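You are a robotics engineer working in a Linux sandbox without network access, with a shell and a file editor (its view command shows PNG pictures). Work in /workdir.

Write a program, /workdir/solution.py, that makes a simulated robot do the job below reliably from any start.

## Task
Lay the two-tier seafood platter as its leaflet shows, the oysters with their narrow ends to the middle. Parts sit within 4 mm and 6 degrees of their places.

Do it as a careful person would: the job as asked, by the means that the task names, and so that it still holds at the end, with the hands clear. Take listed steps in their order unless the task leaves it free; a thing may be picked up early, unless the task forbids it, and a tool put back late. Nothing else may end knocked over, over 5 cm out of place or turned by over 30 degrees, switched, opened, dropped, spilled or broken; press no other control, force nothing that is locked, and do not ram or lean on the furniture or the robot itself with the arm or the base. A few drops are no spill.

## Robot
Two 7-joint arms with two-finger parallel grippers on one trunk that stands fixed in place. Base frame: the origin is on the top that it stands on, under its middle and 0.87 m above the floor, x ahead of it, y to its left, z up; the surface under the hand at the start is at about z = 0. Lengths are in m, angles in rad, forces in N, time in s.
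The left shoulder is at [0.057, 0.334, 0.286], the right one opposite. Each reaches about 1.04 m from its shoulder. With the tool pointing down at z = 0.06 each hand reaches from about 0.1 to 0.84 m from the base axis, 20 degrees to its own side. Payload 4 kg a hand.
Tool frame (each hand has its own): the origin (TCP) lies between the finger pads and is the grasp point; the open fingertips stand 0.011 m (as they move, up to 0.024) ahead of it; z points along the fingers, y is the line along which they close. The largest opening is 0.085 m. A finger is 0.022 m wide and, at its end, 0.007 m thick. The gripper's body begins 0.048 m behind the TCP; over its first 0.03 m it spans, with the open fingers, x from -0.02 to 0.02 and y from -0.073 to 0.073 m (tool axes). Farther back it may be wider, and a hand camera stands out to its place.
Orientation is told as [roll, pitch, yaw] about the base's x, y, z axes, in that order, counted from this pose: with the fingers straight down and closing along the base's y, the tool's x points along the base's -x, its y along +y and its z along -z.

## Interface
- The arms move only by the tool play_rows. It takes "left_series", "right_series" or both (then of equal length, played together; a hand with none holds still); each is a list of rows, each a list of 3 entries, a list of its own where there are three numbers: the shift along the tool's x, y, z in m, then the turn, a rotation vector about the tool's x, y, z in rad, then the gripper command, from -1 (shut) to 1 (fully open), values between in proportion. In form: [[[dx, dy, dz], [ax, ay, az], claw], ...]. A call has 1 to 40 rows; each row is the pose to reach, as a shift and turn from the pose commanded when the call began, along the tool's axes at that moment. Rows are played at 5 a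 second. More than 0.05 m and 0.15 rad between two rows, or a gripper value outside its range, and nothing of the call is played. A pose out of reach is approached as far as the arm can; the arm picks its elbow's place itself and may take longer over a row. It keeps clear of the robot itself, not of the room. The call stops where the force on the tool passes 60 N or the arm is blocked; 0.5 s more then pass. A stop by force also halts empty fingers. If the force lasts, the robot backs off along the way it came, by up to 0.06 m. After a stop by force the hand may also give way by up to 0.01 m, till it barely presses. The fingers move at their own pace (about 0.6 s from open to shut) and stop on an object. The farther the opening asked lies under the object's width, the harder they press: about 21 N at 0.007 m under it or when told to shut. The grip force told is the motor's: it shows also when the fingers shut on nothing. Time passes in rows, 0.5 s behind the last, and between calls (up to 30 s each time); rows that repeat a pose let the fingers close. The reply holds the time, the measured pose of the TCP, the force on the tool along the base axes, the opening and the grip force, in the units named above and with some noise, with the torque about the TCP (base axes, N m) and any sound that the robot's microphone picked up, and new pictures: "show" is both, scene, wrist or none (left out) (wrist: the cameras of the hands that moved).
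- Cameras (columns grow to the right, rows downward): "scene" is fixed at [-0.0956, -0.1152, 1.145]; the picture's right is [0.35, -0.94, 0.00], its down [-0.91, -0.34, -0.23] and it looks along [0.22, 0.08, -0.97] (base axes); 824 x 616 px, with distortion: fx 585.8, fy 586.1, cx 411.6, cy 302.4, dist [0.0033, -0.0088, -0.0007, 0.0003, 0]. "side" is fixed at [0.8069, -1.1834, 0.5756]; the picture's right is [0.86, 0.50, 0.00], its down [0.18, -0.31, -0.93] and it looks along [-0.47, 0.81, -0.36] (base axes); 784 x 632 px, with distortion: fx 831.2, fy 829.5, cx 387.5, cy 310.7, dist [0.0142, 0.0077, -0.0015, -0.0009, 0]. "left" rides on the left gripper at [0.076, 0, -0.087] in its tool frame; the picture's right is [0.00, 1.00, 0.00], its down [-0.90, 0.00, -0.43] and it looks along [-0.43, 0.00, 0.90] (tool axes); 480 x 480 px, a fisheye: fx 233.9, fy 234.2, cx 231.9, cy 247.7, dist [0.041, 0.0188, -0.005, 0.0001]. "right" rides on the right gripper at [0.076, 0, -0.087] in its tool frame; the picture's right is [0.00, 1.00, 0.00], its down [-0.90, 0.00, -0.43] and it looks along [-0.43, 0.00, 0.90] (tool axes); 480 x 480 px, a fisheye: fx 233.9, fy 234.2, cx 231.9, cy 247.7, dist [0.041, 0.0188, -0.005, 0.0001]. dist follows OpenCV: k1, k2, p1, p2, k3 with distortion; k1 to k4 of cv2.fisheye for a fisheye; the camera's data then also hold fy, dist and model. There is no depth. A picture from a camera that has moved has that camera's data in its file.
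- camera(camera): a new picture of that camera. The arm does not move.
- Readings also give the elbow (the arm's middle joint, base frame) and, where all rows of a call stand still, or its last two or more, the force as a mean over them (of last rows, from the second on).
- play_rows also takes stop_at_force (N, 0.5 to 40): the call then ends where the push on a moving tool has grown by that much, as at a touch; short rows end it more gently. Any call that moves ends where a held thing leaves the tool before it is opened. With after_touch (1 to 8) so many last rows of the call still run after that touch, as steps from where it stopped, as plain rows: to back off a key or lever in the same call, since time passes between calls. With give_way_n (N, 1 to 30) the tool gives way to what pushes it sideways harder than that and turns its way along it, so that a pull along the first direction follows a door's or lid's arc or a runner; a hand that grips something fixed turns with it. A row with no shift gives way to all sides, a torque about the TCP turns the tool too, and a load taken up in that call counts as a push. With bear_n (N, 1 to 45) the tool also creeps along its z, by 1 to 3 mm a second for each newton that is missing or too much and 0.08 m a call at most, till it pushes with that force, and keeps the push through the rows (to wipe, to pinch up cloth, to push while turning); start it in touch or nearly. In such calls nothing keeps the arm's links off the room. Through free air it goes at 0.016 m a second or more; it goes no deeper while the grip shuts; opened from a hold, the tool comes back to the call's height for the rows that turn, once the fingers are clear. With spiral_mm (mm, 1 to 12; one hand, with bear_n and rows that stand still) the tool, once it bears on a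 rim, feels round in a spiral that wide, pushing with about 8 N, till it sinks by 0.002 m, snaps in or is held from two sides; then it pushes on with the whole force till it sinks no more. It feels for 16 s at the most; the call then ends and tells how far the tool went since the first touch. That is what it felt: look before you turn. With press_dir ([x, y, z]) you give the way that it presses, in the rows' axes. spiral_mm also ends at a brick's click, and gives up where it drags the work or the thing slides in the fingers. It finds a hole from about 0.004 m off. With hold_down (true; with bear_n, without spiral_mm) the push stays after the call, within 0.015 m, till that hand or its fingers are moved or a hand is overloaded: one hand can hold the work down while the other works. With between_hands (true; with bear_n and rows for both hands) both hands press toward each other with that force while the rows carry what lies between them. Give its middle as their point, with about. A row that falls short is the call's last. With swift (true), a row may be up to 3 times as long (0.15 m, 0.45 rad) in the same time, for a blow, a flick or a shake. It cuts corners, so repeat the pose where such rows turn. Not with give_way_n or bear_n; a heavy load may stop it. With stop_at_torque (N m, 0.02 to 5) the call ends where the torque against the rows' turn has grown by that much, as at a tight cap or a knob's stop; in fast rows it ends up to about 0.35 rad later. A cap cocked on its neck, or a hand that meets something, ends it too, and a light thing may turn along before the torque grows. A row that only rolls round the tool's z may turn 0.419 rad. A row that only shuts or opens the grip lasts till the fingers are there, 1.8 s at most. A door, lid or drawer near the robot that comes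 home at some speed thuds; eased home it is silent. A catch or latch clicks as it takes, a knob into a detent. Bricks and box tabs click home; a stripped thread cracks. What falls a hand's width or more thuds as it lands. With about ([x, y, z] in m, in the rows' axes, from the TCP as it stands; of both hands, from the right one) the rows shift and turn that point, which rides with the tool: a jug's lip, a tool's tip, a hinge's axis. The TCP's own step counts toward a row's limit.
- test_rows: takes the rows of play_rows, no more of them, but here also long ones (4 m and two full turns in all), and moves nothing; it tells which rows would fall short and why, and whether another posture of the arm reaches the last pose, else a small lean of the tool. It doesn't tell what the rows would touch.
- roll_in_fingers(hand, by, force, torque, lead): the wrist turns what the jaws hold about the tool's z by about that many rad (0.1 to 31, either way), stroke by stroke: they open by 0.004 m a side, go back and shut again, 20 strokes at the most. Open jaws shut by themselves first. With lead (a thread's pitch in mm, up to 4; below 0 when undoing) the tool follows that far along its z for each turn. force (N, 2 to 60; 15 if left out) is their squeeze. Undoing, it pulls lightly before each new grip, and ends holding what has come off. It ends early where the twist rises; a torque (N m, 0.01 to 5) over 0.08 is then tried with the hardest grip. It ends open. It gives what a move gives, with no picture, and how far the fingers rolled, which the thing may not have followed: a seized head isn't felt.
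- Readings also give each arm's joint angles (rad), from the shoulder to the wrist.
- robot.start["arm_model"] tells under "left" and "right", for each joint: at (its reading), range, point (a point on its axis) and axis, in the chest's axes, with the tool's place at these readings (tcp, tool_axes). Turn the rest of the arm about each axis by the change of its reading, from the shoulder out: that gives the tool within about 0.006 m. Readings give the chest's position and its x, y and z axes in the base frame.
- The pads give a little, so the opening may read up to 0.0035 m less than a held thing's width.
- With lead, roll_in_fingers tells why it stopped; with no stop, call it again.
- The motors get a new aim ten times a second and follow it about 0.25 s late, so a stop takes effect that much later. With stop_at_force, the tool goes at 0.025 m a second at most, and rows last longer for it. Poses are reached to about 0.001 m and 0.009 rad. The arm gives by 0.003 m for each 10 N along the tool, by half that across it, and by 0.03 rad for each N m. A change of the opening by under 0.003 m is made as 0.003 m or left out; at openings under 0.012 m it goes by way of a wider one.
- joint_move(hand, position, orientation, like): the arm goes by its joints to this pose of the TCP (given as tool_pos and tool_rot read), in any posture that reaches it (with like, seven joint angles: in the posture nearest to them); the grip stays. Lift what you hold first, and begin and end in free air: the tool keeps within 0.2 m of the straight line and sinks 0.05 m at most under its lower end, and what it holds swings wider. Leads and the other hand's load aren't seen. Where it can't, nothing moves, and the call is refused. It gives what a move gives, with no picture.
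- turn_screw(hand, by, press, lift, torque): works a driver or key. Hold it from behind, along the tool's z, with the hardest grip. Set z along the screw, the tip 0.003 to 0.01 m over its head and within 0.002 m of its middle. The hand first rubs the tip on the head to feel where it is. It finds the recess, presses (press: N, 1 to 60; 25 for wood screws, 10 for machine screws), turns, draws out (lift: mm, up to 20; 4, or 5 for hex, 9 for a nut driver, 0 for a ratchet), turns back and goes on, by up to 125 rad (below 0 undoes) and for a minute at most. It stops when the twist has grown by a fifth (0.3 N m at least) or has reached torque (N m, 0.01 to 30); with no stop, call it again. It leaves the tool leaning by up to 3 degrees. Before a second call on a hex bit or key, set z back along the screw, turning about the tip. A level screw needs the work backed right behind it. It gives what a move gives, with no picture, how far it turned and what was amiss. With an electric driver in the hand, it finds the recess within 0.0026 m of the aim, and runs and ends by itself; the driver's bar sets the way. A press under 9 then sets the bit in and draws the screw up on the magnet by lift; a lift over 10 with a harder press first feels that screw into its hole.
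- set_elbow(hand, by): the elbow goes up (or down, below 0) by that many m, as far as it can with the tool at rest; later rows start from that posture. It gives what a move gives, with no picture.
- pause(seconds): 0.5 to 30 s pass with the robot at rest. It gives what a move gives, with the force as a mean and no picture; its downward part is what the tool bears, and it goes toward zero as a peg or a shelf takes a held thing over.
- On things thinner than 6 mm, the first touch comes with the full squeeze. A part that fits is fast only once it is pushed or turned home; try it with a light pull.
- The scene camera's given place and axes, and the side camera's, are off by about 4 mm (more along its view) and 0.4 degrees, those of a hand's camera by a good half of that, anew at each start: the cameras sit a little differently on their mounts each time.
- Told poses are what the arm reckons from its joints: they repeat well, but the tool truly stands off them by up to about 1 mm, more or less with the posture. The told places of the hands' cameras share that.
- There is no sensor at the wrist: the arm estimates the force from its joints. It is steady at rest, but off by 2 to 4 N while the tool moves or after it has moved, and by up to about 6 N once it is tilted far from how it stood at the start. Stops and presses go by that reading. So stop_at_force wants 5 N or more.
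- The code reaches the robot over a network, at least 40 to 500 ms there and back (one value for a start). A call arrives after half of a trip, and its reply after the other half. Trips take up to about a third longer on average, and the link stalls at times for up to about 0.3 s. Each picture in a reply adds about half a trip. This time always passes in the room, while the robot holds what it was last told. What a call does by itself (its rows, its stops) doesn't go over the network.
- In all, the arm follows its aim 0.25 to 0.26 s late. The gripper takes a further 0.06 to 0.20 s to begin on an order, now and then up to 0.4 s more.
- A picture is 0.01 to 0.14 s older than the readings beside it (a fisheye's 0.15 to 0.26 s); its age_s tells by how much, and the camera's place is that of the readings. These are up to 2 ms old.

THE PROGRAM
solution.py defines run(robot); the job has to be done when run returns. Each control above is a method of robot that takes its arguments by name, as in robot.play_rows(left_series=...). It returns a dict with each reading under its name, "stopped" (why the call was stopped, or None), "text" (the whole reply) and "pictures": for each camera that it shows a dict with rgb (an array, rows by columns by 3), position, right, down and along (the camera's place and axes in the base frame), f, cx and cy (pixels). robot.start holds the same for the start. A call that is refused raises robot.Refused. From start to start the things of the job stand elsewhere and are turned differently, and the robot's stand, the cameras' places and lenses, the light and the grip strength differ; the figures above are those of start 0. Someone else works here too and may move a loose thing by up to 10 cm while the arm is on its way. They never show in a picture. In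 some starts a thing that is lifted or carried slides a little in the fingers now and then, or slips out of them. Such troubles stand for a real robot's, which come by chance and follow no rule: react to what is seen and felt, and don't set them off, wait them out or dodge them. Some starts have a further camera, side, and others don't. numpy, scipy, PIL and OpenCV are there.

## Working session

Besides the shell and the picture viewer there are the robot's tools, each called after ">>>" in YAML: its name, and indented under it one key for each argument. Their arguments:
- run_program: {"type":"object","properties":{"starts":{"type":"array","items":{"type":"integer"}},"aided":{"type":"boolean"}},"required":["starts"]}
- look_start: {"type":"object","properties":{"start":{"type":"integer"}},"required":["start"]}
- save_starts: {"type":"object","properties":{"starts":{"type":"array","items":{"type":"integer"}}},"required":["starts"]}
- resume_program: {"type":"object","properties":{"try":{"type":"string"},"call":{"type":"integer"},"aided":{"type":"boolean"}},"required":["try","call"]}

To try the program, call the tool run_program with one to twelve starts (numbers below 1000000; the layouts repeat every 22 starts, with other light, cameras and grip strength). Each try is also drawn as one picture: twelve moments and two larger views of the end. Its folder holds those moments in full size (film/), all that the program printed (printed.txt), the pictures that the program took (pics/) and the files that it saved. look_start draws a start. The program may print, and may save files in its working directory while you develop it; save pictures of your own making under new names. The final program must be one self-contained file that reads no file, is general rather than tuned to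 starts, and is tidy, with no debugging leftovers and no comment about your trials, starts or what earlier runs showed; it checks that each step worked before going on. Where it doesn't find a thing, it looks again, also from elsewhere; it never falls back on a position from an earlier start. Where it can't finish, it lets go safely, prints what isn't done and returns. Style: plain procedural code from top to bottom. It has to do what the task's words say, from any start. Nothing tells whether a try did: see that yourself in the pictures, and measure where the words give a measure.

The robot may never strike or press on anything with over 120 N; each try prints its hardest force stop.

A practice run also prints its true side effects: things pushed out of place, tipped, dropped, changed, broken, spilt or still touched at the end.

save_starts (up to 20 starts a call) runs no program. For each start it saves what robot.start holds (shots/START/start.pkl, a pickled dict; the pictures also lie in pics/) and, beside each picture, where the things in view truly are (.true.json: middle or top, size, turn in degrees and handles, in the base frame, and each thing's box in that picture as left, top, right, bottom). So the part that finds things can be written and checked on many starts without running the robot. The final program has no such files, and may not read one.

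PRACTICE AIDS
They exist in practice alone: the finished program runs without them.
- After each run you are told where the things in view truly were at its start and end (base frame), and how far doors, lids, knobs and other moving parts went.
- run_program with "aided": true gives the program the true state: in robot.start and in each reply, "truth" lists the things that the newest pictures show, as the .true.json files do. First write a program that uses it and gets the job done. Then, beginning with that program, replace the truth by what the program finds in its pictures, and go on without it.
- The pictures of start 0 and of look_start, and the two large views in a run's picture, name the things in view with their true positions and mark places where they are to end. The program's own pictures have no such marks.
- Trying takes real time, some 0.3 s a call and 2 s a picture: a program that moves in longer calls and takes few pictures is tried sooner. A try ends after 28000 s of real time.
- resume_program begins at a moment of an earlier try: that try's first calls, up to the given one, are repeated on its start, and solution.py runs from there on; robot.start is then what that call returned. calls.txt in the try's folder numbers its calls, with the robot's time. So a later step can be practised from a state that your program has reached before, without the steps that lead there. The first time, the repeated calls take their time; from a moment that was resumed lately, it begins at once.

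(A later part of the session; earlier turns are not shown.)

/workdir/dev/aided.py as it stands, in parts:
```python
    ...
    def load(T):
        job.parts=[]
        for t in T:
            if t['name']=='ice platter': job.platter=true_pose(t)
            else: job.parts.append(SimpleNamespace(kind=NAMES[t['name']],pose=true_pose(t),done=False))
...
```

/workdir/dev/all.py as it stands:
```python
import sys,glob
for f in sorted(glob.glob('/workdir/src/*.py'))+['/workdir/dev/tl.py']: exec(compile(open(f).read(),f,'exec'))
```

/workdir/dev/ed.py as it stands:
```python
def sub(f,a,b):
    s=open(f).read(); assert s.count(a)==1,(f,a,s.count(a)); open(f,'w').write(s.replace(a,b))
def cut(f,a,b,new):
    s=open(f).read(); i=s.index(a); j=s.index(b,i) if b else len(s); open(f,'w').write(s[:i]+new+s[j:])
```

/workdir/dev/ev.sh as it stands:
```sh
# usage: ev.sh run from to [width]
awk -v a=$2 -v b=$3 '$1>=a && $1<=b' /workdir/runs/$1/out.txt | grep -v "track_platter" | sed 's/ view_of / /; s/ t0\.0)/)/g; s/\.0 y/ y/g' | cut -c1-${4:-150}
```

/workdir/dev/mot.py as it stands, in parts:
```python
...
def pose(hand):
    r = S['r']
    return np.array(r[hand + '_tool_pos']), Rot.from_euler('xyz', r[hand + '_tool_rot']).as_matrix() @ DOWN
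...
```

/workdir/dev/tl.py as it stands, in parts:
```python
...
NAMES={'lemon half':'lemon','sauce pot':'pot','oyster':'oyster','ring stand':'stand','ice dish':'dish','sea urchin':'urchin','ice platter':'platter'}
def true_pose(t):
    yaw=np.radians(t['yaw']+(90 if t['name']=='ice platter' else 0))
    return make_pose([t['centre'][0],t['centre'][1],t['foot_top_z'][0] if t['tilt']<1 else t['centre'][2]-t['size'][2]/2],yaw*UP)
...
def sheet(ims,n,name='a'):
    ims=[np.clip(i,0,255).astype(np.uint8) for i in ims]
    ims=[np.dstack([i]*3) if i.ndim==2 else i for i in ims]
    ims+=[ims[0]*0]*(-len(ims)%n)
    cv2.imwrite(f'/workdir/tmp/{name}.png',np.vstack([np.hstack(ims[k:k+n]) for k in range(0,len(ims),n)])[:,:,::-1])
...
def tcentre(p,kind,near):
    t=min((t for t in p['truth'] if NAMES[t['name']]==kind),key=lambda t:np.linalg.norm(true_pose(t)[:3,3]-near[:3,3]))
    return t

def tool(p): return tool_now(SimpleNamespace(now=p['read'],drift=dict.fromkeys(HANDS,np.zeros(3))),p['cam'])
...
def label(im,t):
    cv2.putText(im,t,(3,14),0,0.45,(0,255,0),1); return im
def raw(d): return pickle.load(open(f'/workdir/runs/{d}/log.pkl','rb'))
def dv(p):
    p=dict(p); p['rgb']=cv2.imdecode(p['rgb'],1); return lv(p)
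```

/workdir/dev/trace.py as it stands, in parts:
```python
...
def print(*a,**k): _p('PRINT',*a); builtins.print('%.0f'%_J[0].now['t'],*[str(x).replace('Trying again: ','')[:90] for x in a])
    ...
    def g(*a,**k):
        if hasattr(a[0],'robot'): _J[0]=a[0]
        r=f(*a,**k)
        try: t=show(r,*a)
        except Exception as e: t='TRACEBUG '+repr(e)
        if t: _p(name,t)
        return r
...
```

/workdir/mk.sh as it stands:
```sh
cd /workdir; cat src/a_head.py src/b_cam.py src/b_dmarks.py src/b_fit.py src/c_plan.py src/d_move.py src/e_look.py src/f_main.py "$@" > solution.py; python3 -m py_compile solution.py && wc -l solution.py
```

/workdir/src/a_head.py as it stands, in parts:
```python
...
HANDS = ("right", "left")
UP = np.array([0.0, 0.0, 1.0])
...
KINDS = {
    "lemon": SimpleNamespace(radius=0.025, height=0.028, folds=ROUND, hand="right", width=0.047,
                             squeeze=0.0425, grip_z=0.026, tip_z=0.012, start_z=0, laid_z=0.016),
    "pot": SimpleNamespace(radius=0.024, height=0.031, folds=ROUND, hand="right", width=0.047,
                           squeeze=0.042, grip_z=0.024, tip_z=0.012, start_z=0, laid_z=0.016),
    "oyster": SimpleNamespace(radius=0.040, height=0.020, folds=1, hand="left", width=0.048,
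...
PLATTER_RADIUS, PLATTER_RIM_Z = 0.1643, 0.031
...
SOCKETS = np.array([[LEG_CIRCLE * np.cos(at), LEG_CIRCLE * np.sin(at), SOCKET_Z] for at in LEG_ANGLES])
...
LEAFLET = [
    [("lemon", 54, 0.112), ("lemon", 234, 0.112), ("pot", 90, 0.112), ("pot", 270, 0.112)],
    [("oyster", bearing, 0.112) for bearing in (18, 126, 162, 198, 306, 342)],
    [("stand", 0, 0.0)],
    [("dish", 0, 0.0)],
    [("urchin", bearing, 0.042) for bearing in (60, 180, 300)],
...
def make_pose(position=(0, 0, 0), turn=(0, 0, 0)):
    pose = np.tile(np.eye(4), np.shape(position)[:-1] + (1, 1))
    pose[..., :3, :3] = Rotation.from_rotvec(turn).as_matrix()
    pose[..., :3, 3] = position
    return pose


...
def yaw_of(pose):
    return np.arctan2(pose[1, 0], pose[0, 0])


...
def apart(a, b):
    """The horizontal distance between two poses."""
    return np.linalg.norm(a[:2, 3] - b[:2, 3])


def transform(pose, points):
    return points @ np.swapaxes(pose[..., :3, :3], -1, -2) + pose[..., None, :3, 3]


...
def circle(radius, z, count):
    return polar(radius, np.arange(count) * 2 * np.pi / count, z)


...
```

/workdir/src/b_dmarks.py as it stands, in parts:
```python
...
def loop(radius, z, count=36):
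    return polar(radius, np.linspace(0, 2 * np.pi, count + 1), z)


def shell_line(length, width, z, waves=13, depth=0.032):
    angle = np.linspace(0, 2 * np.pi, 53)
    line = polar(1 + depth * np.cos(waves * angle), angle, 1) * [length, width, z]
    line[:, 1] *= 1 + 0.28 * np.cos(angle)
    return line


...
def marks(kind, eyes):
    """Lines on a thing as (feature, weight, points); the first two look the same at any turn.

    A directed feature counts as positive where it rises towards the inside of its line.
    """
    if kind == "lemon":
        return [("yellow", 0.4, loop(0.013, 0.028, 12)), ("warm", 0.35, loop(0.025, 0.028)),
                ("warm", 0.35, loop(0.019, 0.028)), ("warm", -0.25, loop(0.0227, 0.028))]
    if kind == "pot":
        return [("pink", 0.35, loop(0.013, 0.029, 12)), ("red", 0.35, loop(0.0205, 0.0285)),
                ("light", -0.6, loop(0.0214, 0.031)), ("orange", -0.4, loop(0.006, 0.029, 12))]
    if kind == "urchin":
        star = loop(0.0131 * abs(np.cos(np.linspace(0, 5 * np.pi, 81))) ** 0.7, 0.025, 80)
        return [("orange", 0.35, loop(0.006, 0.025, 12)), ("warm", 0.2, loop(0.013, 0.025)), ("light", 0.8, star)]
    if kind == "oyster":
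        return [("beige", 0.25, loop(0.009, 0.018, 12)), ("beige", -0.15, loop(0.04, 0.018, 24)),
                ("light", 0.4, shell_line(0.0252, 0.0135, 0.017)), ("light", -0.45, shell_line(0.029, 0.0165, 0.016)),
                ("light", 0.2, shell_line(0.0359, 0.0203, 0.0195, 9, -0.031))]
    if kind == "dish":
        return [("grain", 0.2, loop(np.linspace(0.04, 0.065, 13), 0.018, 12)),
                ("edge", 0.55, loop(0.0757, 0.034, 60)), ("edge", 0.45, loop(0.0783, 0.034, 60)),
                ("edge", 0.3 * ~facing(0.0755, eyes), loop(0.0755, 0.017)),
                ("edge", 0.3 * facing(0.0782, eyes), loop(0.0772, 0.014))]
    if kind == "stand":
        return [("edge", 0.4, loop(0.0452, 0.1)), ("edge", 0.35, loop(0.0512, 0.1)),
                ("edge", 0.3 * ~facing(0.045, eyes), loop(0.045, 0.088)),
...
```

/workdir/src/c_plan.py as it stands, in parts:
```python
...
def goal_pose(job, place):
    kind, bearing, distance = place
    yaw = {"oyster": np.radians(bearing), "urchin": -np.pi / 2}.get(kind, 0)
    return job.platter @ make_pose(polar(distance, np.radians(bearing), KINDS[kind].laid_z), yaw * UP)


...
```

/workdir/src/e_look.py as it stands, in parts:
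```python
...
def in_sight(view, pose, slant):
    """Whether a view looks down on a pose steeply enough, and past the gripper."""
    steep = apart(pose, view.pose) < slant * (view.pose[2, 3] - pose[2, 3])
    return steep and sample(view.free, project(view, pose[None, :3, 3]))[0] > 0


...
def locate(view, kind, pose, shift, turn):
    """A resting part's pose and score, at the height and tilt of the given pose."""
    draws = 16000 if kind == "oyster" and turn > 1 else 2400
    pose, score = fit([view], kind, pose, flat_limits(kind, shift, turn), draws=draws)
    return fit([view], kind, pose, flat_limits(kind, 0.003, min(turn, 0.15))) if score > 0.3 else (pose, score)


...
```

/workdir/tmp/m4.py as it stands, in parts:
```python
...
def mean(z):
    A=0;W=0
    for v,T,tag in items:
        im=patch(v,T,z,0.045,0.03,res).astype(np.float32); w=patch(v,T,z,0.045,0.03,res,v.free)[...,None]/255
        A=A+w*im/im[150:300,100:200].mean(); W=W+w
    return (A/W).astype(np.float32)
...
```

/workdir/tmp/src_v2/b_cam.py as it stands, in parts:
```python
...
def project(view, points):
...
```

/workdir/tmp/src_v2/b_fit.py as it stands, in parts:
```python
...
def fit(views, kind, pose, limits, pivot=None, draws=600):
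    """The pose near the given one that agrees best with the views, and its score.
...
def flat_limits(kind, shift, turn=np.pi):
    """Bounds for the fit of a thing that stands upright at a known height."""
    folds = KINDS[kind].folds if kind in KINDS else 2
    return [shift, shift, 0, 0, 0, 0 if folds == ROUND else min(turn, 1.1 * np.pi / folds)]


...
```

```bash
cd /workdir && sh dev/ev.sh 012_start2 100 122 150 | grep calib; sh dev/ev.sh 012_start2 630 725 170; sh dev/ev.sh 012_start2 840 850 900 | grep -v "#"; sh dev/ev.sh 012_start2 850 874 900 | grep examine | tail -1
```

```text
 121.2 calibrate right (304.3,-5.4,0 y-0.8) mount [ 76.258   1.188 -84.699]
 631.8 in_reach OUT OF REACH
 642.2 approach oyster (341.6,364.4,4 y-18.7) left pick [0.347 0.362 0.035 2.816 0.    0.   ] place [0.236 0.092 0.047 5.325 0.    0.   ] cost 2.3
 644.2 #76 left take_hold
 644.2 notice *oyster:0.77(341.2,363.9,4 y-17.9) oyster:0.77(341.3,363.9,4 y-17.8) urchin:1.03(430.1,335.6,4 y37.4) urchin:1.02(408.0,266.5,4 y-34.2) urchin:1.00(386.0,19
 651.9 #77 left take_hold
 651.9 notice *oyster:0.90(341.2,363.3,4 y-17.9) oyster:0.90(341.2,363.3,4 y-17.9) urchin:1.02(430.2,334.9,4 y36.6) urchin:0.99(408.3,265.9,4 y-35.0) urchin:0.97(386.1,19
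 658.3 #78 left take_hold
 658.3 holding True 0.048 9.9
 666.9 #79 left set_down
 666.9 pose_in_hand shift [ 0.6 -0.3  0. ] turn [-0.   0.   1.6] score [0.574]
 669.5 holding True 0.048 10.8
 673.9 holding True 0.048 10.3
 673.9 lower -0.3 [0.7, 0.0, 0.3]
 673.9 #80 left set_down
 673.9 set_down *oyster:0.57(238.0,86.8,60.8 y123.5 t0.2) *oyster:0.58(239.0,87.2,16 y124.8)
 678.5 #81 left move_part
 678.5 look drift [-0.278 -0.655]
 678.5 move_part *oyster:0.89(240.1,87.7,16 y126.6)
 678.5 misplacement 0.32 ('oyster', 126, 0.112) (240.1,87.7,16 y126.6)
 698.6 #82 right inspect
 698.6 look drift [ 0.567 -0.653]
 705.5 #83 left inspect
 705.5 look drift [-1.612  0.188]
 705.5 misplacement 0.63 ('pot', 90, 0.112) (304.7,109.6,16 y-0.9)
 705.5 misplacement 0.56 ('oyster', 306, 0.112) (369.5,-98.2,16 y-55.1)
 705.5 misplacement 0.66 ('oyster', 18, 0.112) (413.3,28.9,16 y17.5)
 710.3 #84 left examine
 710.3 look drift [-2.152  0.148]
 715.5 #85 left examine
 715.5 look drift [-1.203  0.144]
 723.5 #86 left examine
 723.5 look drift [-0.012  1.083]
 723.5 examine True oyster (413.0,28.1,16 y17.8) TRUE d[-1. -1.  0.] y17.0 t0 | ~3oyster:0.81(413.0,28.1,16.4 y17.6 t0.2) ~3oyster:0.81(412.9,28.2,16.3 y17.4 t0.4 ~3oyste
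 723.5 misplacement 0.57 ('oyster', 18, 0.112) (413.0,28.1,16 y17.8)
 723.5 misplacement 0.46 ('oyster', 162, 0.112) (196.0,32.1,16 y160.9)
 723.5 inspect *oyster:0.78(196.0,32.1,16 y160.9) *oyster:0.71(195.9,31.5,16 y160.7) *oyster:0.84(239.9,88.2,16 y126.6) *oyster:0.73(240.0,87.6,16 y126.5) *oyster:0.86(40
 844.2 look drift [ 0.676 -0.046]
 873.4 examine True lemon (370.5,83.3,16 y9.1) TRUE d[-1. -1.  0.] y24.0 t0 | ~3lemon:0.76(369.8,83.0,18.2 y8.9 t1.5) ~3lemon:0.76(370.0,82.9,18.1 y9.1 t1.4 ~3lemon:0.76(370.0,82.9,18.2 y8.9 t1.3 lemon:0.86(370.6,83.8,16 y0.0 t0.0 *lemon:0.86(370.7,83.8,16 y-0.6 t0.0 ~1lemon:0.66(377.0,78.3,3.9 y-11.5 t30.7 lemon:0.53(370.6,84.3,16 y0.0 t0.0 *lemon:0.53(370.7,84.2,16 y-0.6 t0.0 lemon:0.91(370.2,82.2,16 y0.0 t0.0 *lemon:0.91(370.2,82.1,16 y-0.6 t0.0 *lemon:0.52(370.1,83.4,16 y-0.9 t0.0 *lemon:0.05(366.6,77.3,16 y-0.9 t0.0 *oyster:0.29(408.4,-39.8,16 y-19.7 t0.0 *oyster:0.86(409.5,-40.5,16 y-18.8 t0.0 *oyster:0.70(239.4,87.4,16 y126.2 t0.0 *oyster:0.13(245.0,79.4,16 y126.5 t0.0 *oyster:0.68(195.4,31.3,16 y160.8 t0.0 *oyster:0.35(195.5,30.7,16 y157.0 t0.0 *oyster:0.74(412.5,27.9,16 y17.3 t0.0 *oyster:0.42(414.3,26.5,16 y27.3 t0.0 *oyster:0.29(195.4,-37.1,16 y-159.6 t0.0 *oyster:0.79(196.4,-
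```

```bash
cd /workdir && sh dev/ev.sh 012_start11 530 562 170; grep -c . runs/012_start11/out.txt; grep drift runs/012_start11/out.txt | awk '{$2="";$3="";printf "%s;",$0}' | sed 's/  */ /g; s/\(\.[0-9]\)[0-9]*/\1/g'
```

```text
 536.0 #67 left take_hold
 536.0 holding True 0.0481 8.1
 543.3 #68 left set_down
 543.3 holding True 0.0481 8.5
 550.4 holding True 0.0481 9.2
 555.8 holding True 0.0481 8.9
 555.8 lower 0.0 [-0.1, 0.7, 1.0]
 559.8 PRINT Trying again: the platter is no longer there
468
143.2 [-0.5 -0.2];149.4 [-0.6 -0.2];154.0 [-0.5 -0.2];173.7 [-1.3 0.6];194.7 [-0.1 0.6];205.4 [-0.2 0.2];210.0 [-0.3 0.4];251.8 [-0.0 0.2];258.7 [-0.2 -0.2];263.3 [0.0 0.0];298.7 [-0.0 0.7];309.4 [-0.4 0.8];314.0 [-0.1 0.5 ];325.5 [-0.4 0.8];332.5 [ 1.7 -1.5];339.0 [ 3.5 -0.6];362.6 [-0.9 -0.8];373.2 [-0.7 -0.6 ];377.8 [-0.8 -0.7];386.9 [ 2.9 -0.2];411.1 [ 0.3 -0.0];418.2 [0.6 0.3];422.8 [0.4 0.2];457.9 [-0.5 0.2];465.1 [0.2 0.5 ];469.7 [-0.5 0.5];480.1 [ 2.9 -1.4];513.5 [ 0.5 -1.9];521.4 [ 2.4 -1.5];573.2 [-0.5 0.3];579.7 [ 1.2 -0.7];584.6 [ 3.1 -1.6 ];589.9 [3.0 0.2];596.0 [ 0.7 -1.2];603.1 [ 2.7 -1.3];625.5 [ 0.5 -0.3 ];632.5 [ 0.8 -0.2];637.1 [ 0.6 -0.4];698.5 [-0.2 0.9];705.1 [ 1.3 -1.3];711.8 [ 3.9 -1.5];719.6 [ 2.9 -1.5];731.5 [ 2.7 -1.7];789.1 [-0.7 0.6 ];795.7 [ 1.2 -1.1];808.9 [0.2 0.5];813.8 [-0.4 0.6 ];822.3 [-1.3 -0.3 ];836.9 [-0.5 0.5];841.9 [-0.6 0.3 ];851.1 [-0.8 0.3];855.1 [0.1 0.5];866.3 [0.0 0.4];876.6 [-0.1 0.6];883.7 [ 1.2 -1.2];892.4 [-0.3 1.1];897.6 [-0.5 0.4];904.8 [-0.5 0.0];961.4 [0.4 0.2];968.4 [ 1.4 -1.2 ];975.1 [0.1 0.6];980.5 [-0.1 -0.2];988.4 [-0.0 -0.2];1015.2 [-1.2 -2.6];1020.9 [ 1.2 -1.8];1028.9 [-0.4 -1.2];1039.7 [ 1.0 -0.8];1068.0 [-0.1 -0.9 ];1074.2 [-0.2 -0.5];1078.8 [-0.0 -0.6];1089.0 [ 1.9 -3.7];1118.9 [ 0.1 -1.0 ];1123.5 [-0.3 -1.0];1155.9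 [ 0.1 -1.2];1163.0 [ 0.1 -0.9];1167.5 [ 0.0 -1.4];1187.7 [-0.3 0.5];1194.2 [ 1.5 -1.5];1202.1 [-0.9 -1.5];1207.6 [ 1.0 -1.7];1217.9 [-0.1 -1.1];1224.2 [ 0.8 -1.7];1234.4 [-0.2 -2.8];1239.6 [ 1.5 -1.4];1251.3 [-0.5 -0.8];
```

```bash
cd /workdir && cat > tmp/v1.py <<'EOF'
exec(open('/workdir/dev/all.py').read())
ims=[]
for d in ('012_start11','012_start2','012_start3','012_start4'):
    L=raw(d)
    for n,p in enumerate(L):
        if p['tag']!='set_down': continue
        v=dv(p); sc=[]
        for s in SOCKETS:
            P=p['platter']@make_pose(s)
            sc.append((in_sight(v,P,1.25),fit([v],'socket',P,[0.005,0.005,0,0,0,0])[1]))
        if not any(a and b>0.65 for a,b in sc) and not any(q[0]=='dish' and q[2] for q in p['parts']):
            print(d,n,[(int(a),round(b,2)) for a,b in sc])
            im=v.rgb.copy()
            for s in SOCKETS: cv2.circle(im,tuple(project(v,transform(p['platter'],s)[0]).astype(int).tolist()),2,(255,0,0),-1)
            ims.append(cv2.resize(label(im,f'{d} {n}'),(360,360)))
sheet(ims[:12],4)
EOF
python3 tmp/v1.py
```

```text
012_start11 62 [(1, np.float64(0.36)), (0, np.float64(0.63)), (0, np.float64(0.64)), (1, np.float64(0.36))]
012_start11 63 [(0, np.float64(0.73)), (0, np.float64(-0.0)), (0, np.float64(-0.0)), (0, np.float64(0.21))]
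012_start11 68 [(1, np.float64(0.63)), (1, np.float64(0.47)), (1, np.float64(0.35)), (1, np.float64(0.14))]
012_start11 83 [(1, np.float64(0.62)), (1, np.float64(0.35)), (1, np.float64(0.38)), (1, np.float64(0.11))]
012_start11 92 [(0, np.float64(0.05)), (0, np.float64(0.13)), (1, np.float64(-0.01)), (1, np.float64(0.22))]
012_start11 93 [(0, np.float64(0.48)), (0, np.float64(0.39)), (0, np.float64(0.16)), (0, np.float64(0.71))]
012_start11 115 [(1, np.float64(0.07)), (1, np.float64(0.11)), (1, np.float64(0.12)), (1, np.float64(0.32))]
012_start2 29 [(0, np.float64(-0.0)), (0, np.float64(-0.0)), (0, np.float64(-0.0)), (0, np.float64(-0.0))]
012_start2 30 [(0, np.float64(-0.0)), (0, np.float64(-0.0)), (0, np.float64(-0.0)), (0, np.float64(-0.0))]
012_start2 61 [(0, np.float64(0.31)), (0, np.float64(0.66)), (0, np.float64(0.27)), (0, np.float64(0.14))]
012_start2 62 [(0, np.float64(0.38)), (0, np.float64(0.04)), (0, np.float64(0.2)), (0, np.float64(0.69))]
012_start2 67 [(1, np.float64(0.59)), (0, np.float64(0.72)), (0, np.float64(0.15)), (1, np.float64(0.55))]
012_start2 68 [(0, np.float64(0.66)), (0, np.float64(-0.0)), (0, np.float64(-0.0)), (0, np.float64(-0.0))]
012_start2 73 [(0, np.float64(0.77)), (1, np.float64(0.63)), (1, np.float64(0.6)), (0, np.float64(0.16))]
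012_start2 74 [(0, np.float64(-0.0)), (0, np.float64(0.85)), (0, np.float64(-0.0)), (0, np.float64(-0.0))]
012_start2 79 [(0, np.float64(0.51)), (1, np.float64(0.26)), (0, np.float64(0.71)), (0, np.float64(-0.0))]
012_start2 80 [(0, np.float64(-0.0)), (0, np.float64(0.97)), (0, np.float64(-0.0)), (0, np.float64(-0.0))]
012_start2 99 [(1, np.float64(0.15)), (1, np.float64(0.11)), (1, np.float64(0.2)), (1, np.float64(0.58))]
012_start3 79 [(0, np.float64(-0.0)), (0, np.float64(-0.0)), (0, np.float64(-0.0)), (0, np.float64(0.67))]
012_start3 84 [(0, np.float64(-0.0)), (0, np.float64(0.39)), (1, np.float64(0.47)), (0, np.float64(0.71))]
012_start3 85 [(0, np.float64(-0.0)), (0, np.float64(-0.0)), (0, np.float64(0.56)), (0, np.float64(-0.0))]
012_start3 101 [(1, np.float64(0.14)), (1, np.float64(0.13)), (1, np.float64(0.43)), (1, np.float64(0.1))]
012_start4 44 [(1, np.float64(0.46)), (0, np.float64(0.63)), (0, np.float64(0.65)), (1, np.float64(0.62))]
012_start4 45 [(0, np.float64(0.07)), (0, np.float64(-0.0)), (0, np.float64(-0.0)), (0, np.float64(0.65))]
012_start4 62 [(1, np.float64(0.5)), (0, np.float64(0.7)), (0, np.float64(0.58)), (1, np.float64(0.45))]
012_start4 63 [(0, np.float64(0.77)), (0, np.float64(-0.0)), (0, np.float64(-0.0)), (0, np.float64(-0.0))]
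012_start4 68 [(0, np.float64(0.47)), (0, np.float64(0.44)), (0, np.float64(0.35)), (1, np.float64(0.19))]
012_start4 69 [(0, np.float64(-0.0)), (0, np.float64(-0.0)), (0, np.float64(-0.0)), (0, np.float64(0.72))]
012_start4 82 [(0, np.float64(0.41)), (1, np.float64(0.28)), (0, np.float64(0.61)), (0, np.float64(0.38))]
012_start4 83 [(0, np.float64(-0.0)), (0, np.float64(0.95)), (0, np.float64(-0.0)), (0, np.float64(-0.0))]
012_start4 99 [(1, np.float64(0.2)), (1, np.float64(0.07)), (1, np.float64(0.09)), (1, np.float64(0.11))]
```

View /workdir/tmp/a.png

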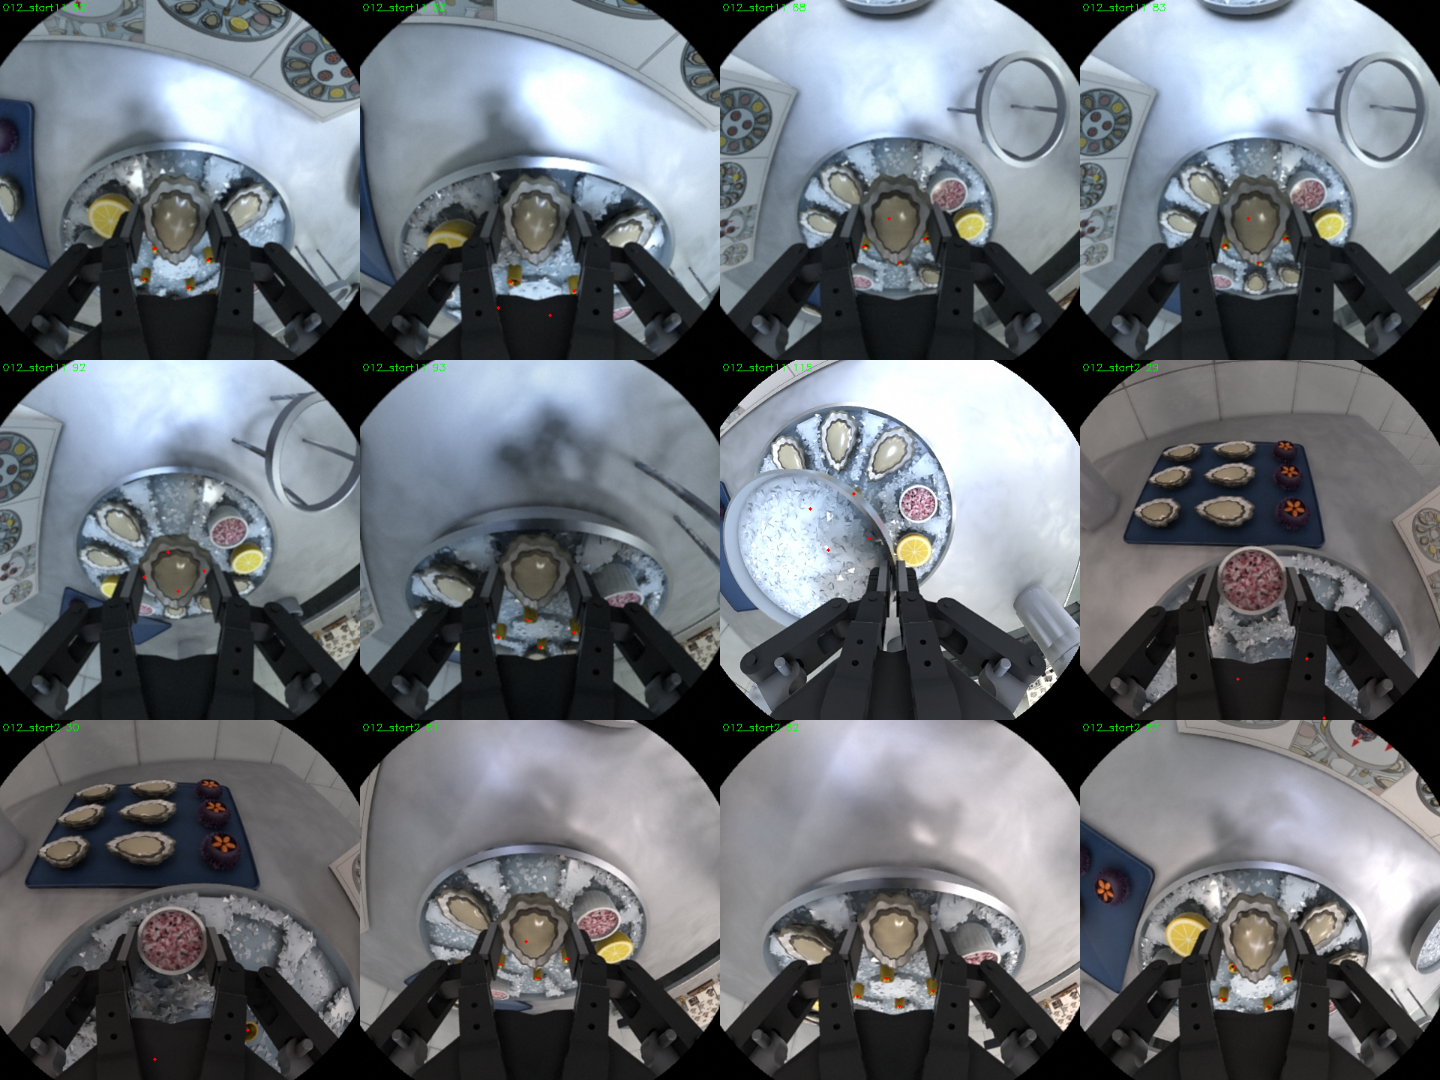

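```bash
cd /workdir && cat > tmp/v2.py <<'EOF'
exec(open('/workdir/dev/all.py').read())
np.set_printoptions(precision=1)
for d in sys.argv[1:]:
    L=raw(d); P=L[-1]['platter']; job=SimpleNamespace(platter=P)
    tp=[t for t in L[-1]['truth'] if t['name']=='ice platter'][0]
    print(d,'platter',(P[:2,3]-tp['centre'][:2])*1000,np.degrees(yaw_of(P))-tp['yaw']-90)
    for n,p in enumerate(L):
        if p['tag']!='move_part' or L[n-1]['tag']!='set_down': continue
        T=tool(L[n-1]); pl=min(sum(LEAFLET[:2]+LEAFLET[4:],[]),key=lambda pl:np.linalg.norm((goal_pose(job,pl)-T)[:3,3])); g=goal_pose(job,pl); k=pl[0]
        if k!='oyster' or apart(g,T)>0.02: continue
        R=make_pose(turn=(np.radians(pl[1])+yaw_of(P))*UP)[:2,:2]
        s=f'{n} {pl[1]:3d}'
        for q in (L[n-1],p):
            v=dv(q); pose,sc=locate(v,k,g,0.01,0.2); t=tcentre(q,k,g)
            s+=f" | meas {(pose-g)[:2,3]@R*1000} {sc:.2f} true {(t['centre'][:2]-g[:2,3])@R*1000}"
        print(s,'tool',(T-g)[:2,3]@R*1000)
EOF
python3 tmp/v2.py 012_start2 012_start3 012_start4 012_start11
```

```text
012_start2 platter [-0.3  0.2] 0.1264731051735879
51 342 | meas [-0.1  1.5] 0.97 true [-0.   1.1] | meas [-0.3  1.4] 1.01 true [-0.   1.1] tool [8.2 1.4]
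57 198 | meas [ 0.2 -0.6] 0.86 true [-0.3  0.3] | meas [ 0.2 -0.7] 0.96 true [-0.3  0.3] tool [ 7.9 -0.8]
63 306 | meas [-0.5  0.2] 0.78 true [3.2 0. ] | meas [ 0.8 -0.1] 0.94 true [3.2 0. ] tool [7.6 0.2]
69  18 | meas [0.3 0.2] 0.90 true [2.4 0.1] | meas [0.7 0.1] 0.91 true [ 3.4 -0.2] tool [7.5 0.3]
75 162 | meas [ 0.4 -0. ] 0.79 true [1.8 0. ] | meas [0.3 0.2] 0.89 true [1.8 0. ] tool [6.7 0.1]
81 126 | meas [ 0.5 -0.1] 0.58 true [ 0.6 -1.3] | meas [-0.1 -0.7] 0.89 true [ 0.6 -1.3] tool [ 6.1 -0.3]
012_start3 platter [-0.3 -0.1] 0.31973746708744955
49  18 | meas [ 0.2 -0.2] 0.77 true [ 0.6 -0.2] | meas [ 0.1 -0.3] 0.86 true [ 0.6 -0.2] tool [ 7.3 -0.3]
55 162 | meas [-0.8  0.7] 0.97 true [-0.6 -0.1] | meas [-1.   0.7] 1.00 true [-0.6 -0.1] tool [5.3 0.5]
68 342 | meas [-0.6  0. ] 0.69 true [-0.   0.2] | meas [-0.2 -0.3] 0.87 true [-0.   0.2] tool [6.6 0. ]
74 126 | meas [-0.1 -0.4] 0.82 true [-0.1 -0.2] | meas [-0.5 -0.2] 0.91 true [-0.1 -0.2] tool [ 5.6 -0.5]
80 306 | meas [ 0.7 -0.7] 0.84 true [ 1.7 -0.8] | meas [ 1.3 -0.9] 0.87 true [ 1.7 -0.8] tool [ 7.3 -0.6]
86 198 | meas [ 0.2 -0.7] 0.87 true [ 1.9 -0.8] | meas [ 0.8 -0.5] 0.82 true [ 1.9 -0.8] tool [ 7.3 -0.8]
012_start4 platter [-0.1  0.2] -0.4039290665996589
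46 342 | meas [0.7 0.1] 0.95 true [2.7 0.2] | meas [ 1.3 -0.1] 1.01 true [2.4 1.2] tool [7.4 0.2]
52 162 | meas [0.9 0.9] 0.95 true [0.2 0.9] | meas [0.5 0.9] 1.00 true [0.2 0.9] tool [7.2 0.6]
58 198 | meas [-0. -0.] 0.97 true [-0.7 -0.2] | meas [-0.  0.] 0.99 true [-0.7 -0.2] tool [ 5.4 -0.2]
64  18 | meas [0.2 0.3] 0.89 true [1.9 0.7] | meas [ 0.6 -0.2] 0.97 true [1.9 0.7] tool [6.1 0.5]
70 306 | meas [-0.8  0.2] 0.82 true [0.8 0.3] | meas [-0.2 -0.3] 0.93 true [0.8 0.3] tool [5.3 0.4]
84 126 | meas [-0.3  0.3] 0.73 true [ 1.2 -0.2] | meas [-0.1 -1.3] 0.91 true [ 0.6 -1. ] tool [6.8 0.4]
012_start11 platter [-0.4 -0.5] 0.48785053937515954
46 342 | meas [-0.7 -1.4] 0.82 true [ 0.1 -1.8] | meas [-0.7 -1.6] 0.94 true [ 0.1 -1.8] tool [ 6.3 -2.1]
52 162 | meas [-0.4 -0.2] 0.96 true [ 0.1 -0.9] | meas [-0.4  0.2] 0.99 true [ 0.1 -0.9] tool [ 7.1 -0.9]
58 198 | meas [ 0.2 -1. ] 0.92 true [ 0.7 -2.4] | meas [ 0.3 -1.2] 0.98 true [ 0.7 -2.4] tool [ 6.5 -1.9]
64  18 | meas [ 0.4 -0.2] 0.84 true [1.8 1.6] | meas [ 0.9 -0.6] 0.89 true [1.4 0.6] tool [7.2 0.6]
79 126 | meas [-0.4 -0.3] 0.88 true [ 1.2 -0.9] | meas [-0.5  0.2] 0.93 true [ 1.2 -0.9] tool [ 5.6 -1. ]
94 306 | meas [0.6 0.2] 0.77 true [2. 2.] | meas [1.5 0.2] 0.84 true [2. 2.] tool [9.  0.8]
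```

```bash
cd /workdir && cat > tmp/v3.py <<'EOF'
exec(open('/workdir/dev/all.py').read())
import re
R=[]
for d in sys.argv[2:]:
    L=raw(d); mounts={}
    for l in open(f'runs/{d}/out.txt'):
        m=re.match(r'.*calibrate (\w+) .*mount \[(.*)\]',l)
        if m: mounts[m[1]]=np.array(m[2].split(),float)
    for n,p in enumerate(L):
        if p['cam'] not in HANDS or p['tag'] in('sight_sockets','measure_platter') or not p['truth']: continue
        v=dv(p); T=tool(p)
        for t in p['truth']:
            k=NAMES[t['name']]; P=true_pose(t)
            items=[(k,P)] if k!='platter' else [('socket',p['platter']@make_pose(s)) for s in SOCKETS]
            for k,P in items:
                if t['tilt']>1 or not in_sight(v,P,1.3): continue
                if k!='socket' and min(abs(P[2,3]-z) for z in(KINDS[k].start_z,KINDS[k].laid_z))>0.0011: continue
                if k!='socket': P[2,3]=min((KINDS[k].start_z,KINDS[k].laid_z),key=lambda z:abs(z-P[2,3]))
                Q,sc=fit([v],k,P,flat_limits(k,0.005,0.1) if k!='socket' else [0.005,0.005,0,0,0,0],draws=300)
                if sc>0.62: R.append(dict(d=d,n=n,tag=p['tag'],cam=p['cam'],k=k,P=P,Q=Q,sc=sc,T=T,C=v.pose,j=p['read'][p['cam']+'_joint angles'],px=project(v,transform(Q,np.array([[0,0,{'socket':0,'oyster':.017}.get(k) or (KINDS[k].height if k in KINDS else 0)]]))[0])))
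pickle.dump(R,open(f'tmp/{sys.argv[1]}.pkl','wb')); print(len(R))
EOF
export OMP_NUM_THREADS=1; python3 tmp/v3.py ra 012_start2 012_start3 & python3 tmp/v3.py rb 012_start4 012_start11; wait
cat > tmp/v4.py <<'EOF'
exec(open('/workdir/dev/all.py').read())
np.set_printoptions(precision=2)
R=pickle.load(open('tmp/ra.pkl','rb'))+pickle.load(open('tmp/rb.pkl','rb'))
for d in sorted({r['d'] for r in R}):
  for cam in HANDS:
    S=[r for r in R if r['d']==d and r['cam']==cam and r['C'][2,3]-r['P'][2,3]<0.21]
    ks=[k for k in ['socket',*KINDS] if sum(r['k']==k for r in S)>8]; S=[r for r in S if r['k'] in ks]
    A=[];b=[]
    for r in S:
        e=(r['Q']-r['P'])[:2,3]*1000; h=0 if r['k']=='socket' else KINDS[r['k']].height
        ray=r['P'][:3,3]+h*UP-r['C'][:3,3]; sl=ray[:2]/-ray[2]
        A.append(np.c_[np.eye(2),r['T'][:2,:2],np.outer(sl,[k==r['k'] for k in ks])]); b.append(e)
    A=np.vstack(A);b=np.hstack(b); x=np.linalg.lstsq(A,b,rcond=None)[0]
    print(d,cam,len(S),'base',x[:2],'tool',x[2:4],'slant',dict(zip(ks,x[4:].round(1).tolist())),'rms',b.std().round(2),(b-A@x).std().round(2))
EOF
python3 tmp/v4.py
```

```text
1516
1434
012_start11 right 67 base [-0.01  0.13] tool [-0.2  -0.15] slant {'socket': 0.8, 'lemon': 0.7, 'pot': 0.8} rms 0.58 0.4
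012_start11 left 176 base [-0.09 -0.37] tool [0.49 0.1 ] slant {'socket': -0.1, 'lemon': 0.2, 'pot': 0.3, 'oyster': 0.9, 'urchin': 0.8} rms 1.01 0.91
012_start2 right 63 base [ 0.15 -0.38] tool [-0.1   0.05] slant {'socket': 0.2, 'lemon': 0.7, 'pot': 1.1, 'oyster': 0.7} rms 0.55 0.41
012_start2 left 154 base [-0.64  0.19] tool [-0.49  0.33] slant {'socket': 0.7, 'lemon': 0.6, 'pot': 1.1, 'oyster': 1.5, 'dish': -1.5, 'urchin': 1.0} rms 1.03 0.54
012_start3 right 76 base [0.01 0.09] tool [0.06 0.08] slant {'socket': 0.0, 'lemon': 0.7, 'pot': 0.8, 'oyster': 1.5} rms 0.61 0.33
012_start3 left 179 base [ 0.09 -0.31] tool [0.1  0.28] slant {'socket': -0.0, 'lemon': 0.3, 'pot': 0.7, 'oyster': 0.6, 'dish': 0.5, 'urchin': 1.0} rms 0.56 0.41
012_start4 right 77 base [-0.01 -0.05] tool [-0.03  0.1 ] slant {'socket': -0.1, 'lemon': 0.2, 'pot': 0.3, 'oyster': 1.8} rms 0.67 0.41
012_start4 left 151 base [-0.44 -0.39] tool [0.16 0.22] slant {'socket': 0.2, 'lemon': -0.2, 'pot': 0.2, 'oyster': 1.2, 'dish': 1.3, 'urchin': 0.4} rms 0.6 0.45
```

```bash
cd /workdir && cat > tmp/e1.py <<'EOF'
exec(open('dev/ed.py').read())
f='src/b_dmarks.py'
sub(f,"shell_line(0.0252, 0.0135, 0.017)","shell_line(0.0252, 0.0135, 0.018)")
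sub(f,"shell_line(0.029, 0.0165, 0.016)","shell_line(0.029, 0.0165, 0.017)")
sub(f,"shell_line(0.0359, 0.0203, 0.0195, 9","shell_line(0.0359, 0.0203, 0.0205, 9")
sub(f,"loop(0.0205, 0.0285)","loop(0.0205, 0.029)")
sub(f,"loop(0.0214, 0.031)","loop(0.0214, 0.0315)")
sub(f,"** 0.7, 0.025, 80)","** 0.7, 0.0256, 80)")
sub(f,"loop(0.013, 0.025))","loop(0.013, 0.0256))")
EOF
python3 tmp/e1.py; cat > tmp/v5.py <<'EOF'
exec(open('/workdir/dev/all.py').read())
_m=marks
def marks(kind,eyes):
    if kind=='rim': return [("edge", 0.5, loop(0.158, PLATTER_RIM_Z, 90)), ("edge", 0.5, loop(PLATTER_RADIUS, PLATTER_RIM_Z, 90))]
    return _m(kind,eyes)
R=[]
for d in sys.argv[2:]:
    L=raw(d); job=SimpleNamespace(platter=L[-1]['platter'])
    for n,p in enumerate(L):
        if p['tag'] not in('move_part','set_down'): continue
        T=tool(p); pl=min(sum(LEAFLET[:2],[]),key=lambda pl:apart(goal_pose(job,pl),T)); g=goal_pose(job,pl); k=pl[0]
        if apart(g,T)>0.03 or any(q[0]=='stand' and q[2] for q in p['parts']): continue
        v=dv(p); t=tcentre(p,k,g); P=true_pose(t)
        if abs(P[2,3]-0.016)<0.0012: P[2,3]=0.016
        Q,sc=locate(v,k,P,0.005,0.1)
        so=[]
        for s in SOCKETS:
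            S=job.platter@make_pose(s); F,c=fit([v],'socket',S,[0.005,0.005,0,0,0,0]); so.append((*(F-S)[:2,3]*1000,c,apart(S,v.pose)/(v.pose[2,3]-S[2,3])))
        F,c=fit([v],'rim',job.platter,[0.005,0.005,0,0,0,0]); G,c2=fit([v],'platter',job.platter,[0.005,0.005,0,0,0,0])
        R.append(dict(d=d,n=n,tag=p['tag'],k=k,z=P[2,3],e=(Q-P)[:2,3]*1000,sc=sc,so=np.array(so),rim=(*(F-job.platter)[:2,3]*1000,c),pl=(*(G-job.platter)[:2,3]*1000,c2)))
pickle.dump(R,open(f'tmp/{sys.argv[1]}.pkl','wb')); print(len(R))
EOF
export OMP_NUM_THREADS=1; python3 tmp/v5.py sa 012_start2 012_start3 & python3 tmp/v5.py sb 012_start4 012_start11; wait
cat > tmp/v6.py <<'EOF'
import pickle,numpy as np
R=pickle.load(open('tmp/sa.pkl','rb'))+pickle.load(open('tmp/sb.pkl','rb'))
def so(r,th,sl):
    s=r['so']; s=s[(s[:,2]>th)&(s[:,3]<sl)]; return s[:,:2].sum(0)/(len(s)+0.3)
E={'none':lambda r:0,'so.65/1.25':lambda r:so(r,.65,1.25),'so.5/1.25':lambda r:so(r,.5,1.25),'so.5/2':lambda r:so(r,.5,2),'so.6/3':lambda r:so(r,.6,3),'so.4/3':lambda r:so(r,.4,3),'rim':lambda r:np.array(r['rim'][:2]),'pl':lambda r:np.array(r['pl'][:2])}
for name,S in (('high',[r for r in R if r['z']>0.02]),('down',[r for r in R if r['z']<0.02 and r['tag']=='set_down']),('after',[r for r in R if r['tag']=='move_part'])):
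    print(name,len(S),'rim score',np.percentile([r['rim'][2] for r in S],[0,10,50]).round(2),'pl',np.percentile([r['pl'][2] for r in S],[0,10,50]).round(2))
    print('   ',' | '.join(f"{k} {np.sqrt(np.mean(e**2)):.2f} {e.max():.1f}" for k,f in E.items() for e in [np.array([np.linalg.norm(r['e']-f(r)) for r in S])]))
EOF
python3 tmp/v6.py
```

```text
60
62
high 38 rim score [0.16 0.21 0.29] pl [0.1  0.5  0.86]
    none 1.13 2.6 | so.65/1.25 1.14 2.4 | so.5/1.25 1.11 2.4 | so.5/2 1.24 3.1 | so.6/3 1.14 2.5 | so.4/3 1.28 3.7 | rim 1.54 3.7 | pl 1.00 2.3
down 44 rim score [0.11 0.14 0.21] pl [0.12 0.29 0.62]
    none 1.15 2.4 | so.65/1.25 1.17 2.4 | so.5/1.25 1.13 2.4 | so.5/2 1.19 3.8 | so.6/3 0.96 2.0 | so.4/3 1.10 3.8 | rim 1.54 3.7 | pl 0.89 1.9
after 40 rim score [0.2  0.24 0.31] pl [0.1  0.65 0.83]
    none 1.00 2.4 | so.65/1.25 0.92 2.1 | so.5/1.25 0.92 2.1 | so.5/2 0.91 2.1 | so.6/3 0.90 2.1 | so.4/3 0.99 2.1 | rim 1.35 3.2 | pl 0.88 2.1
```

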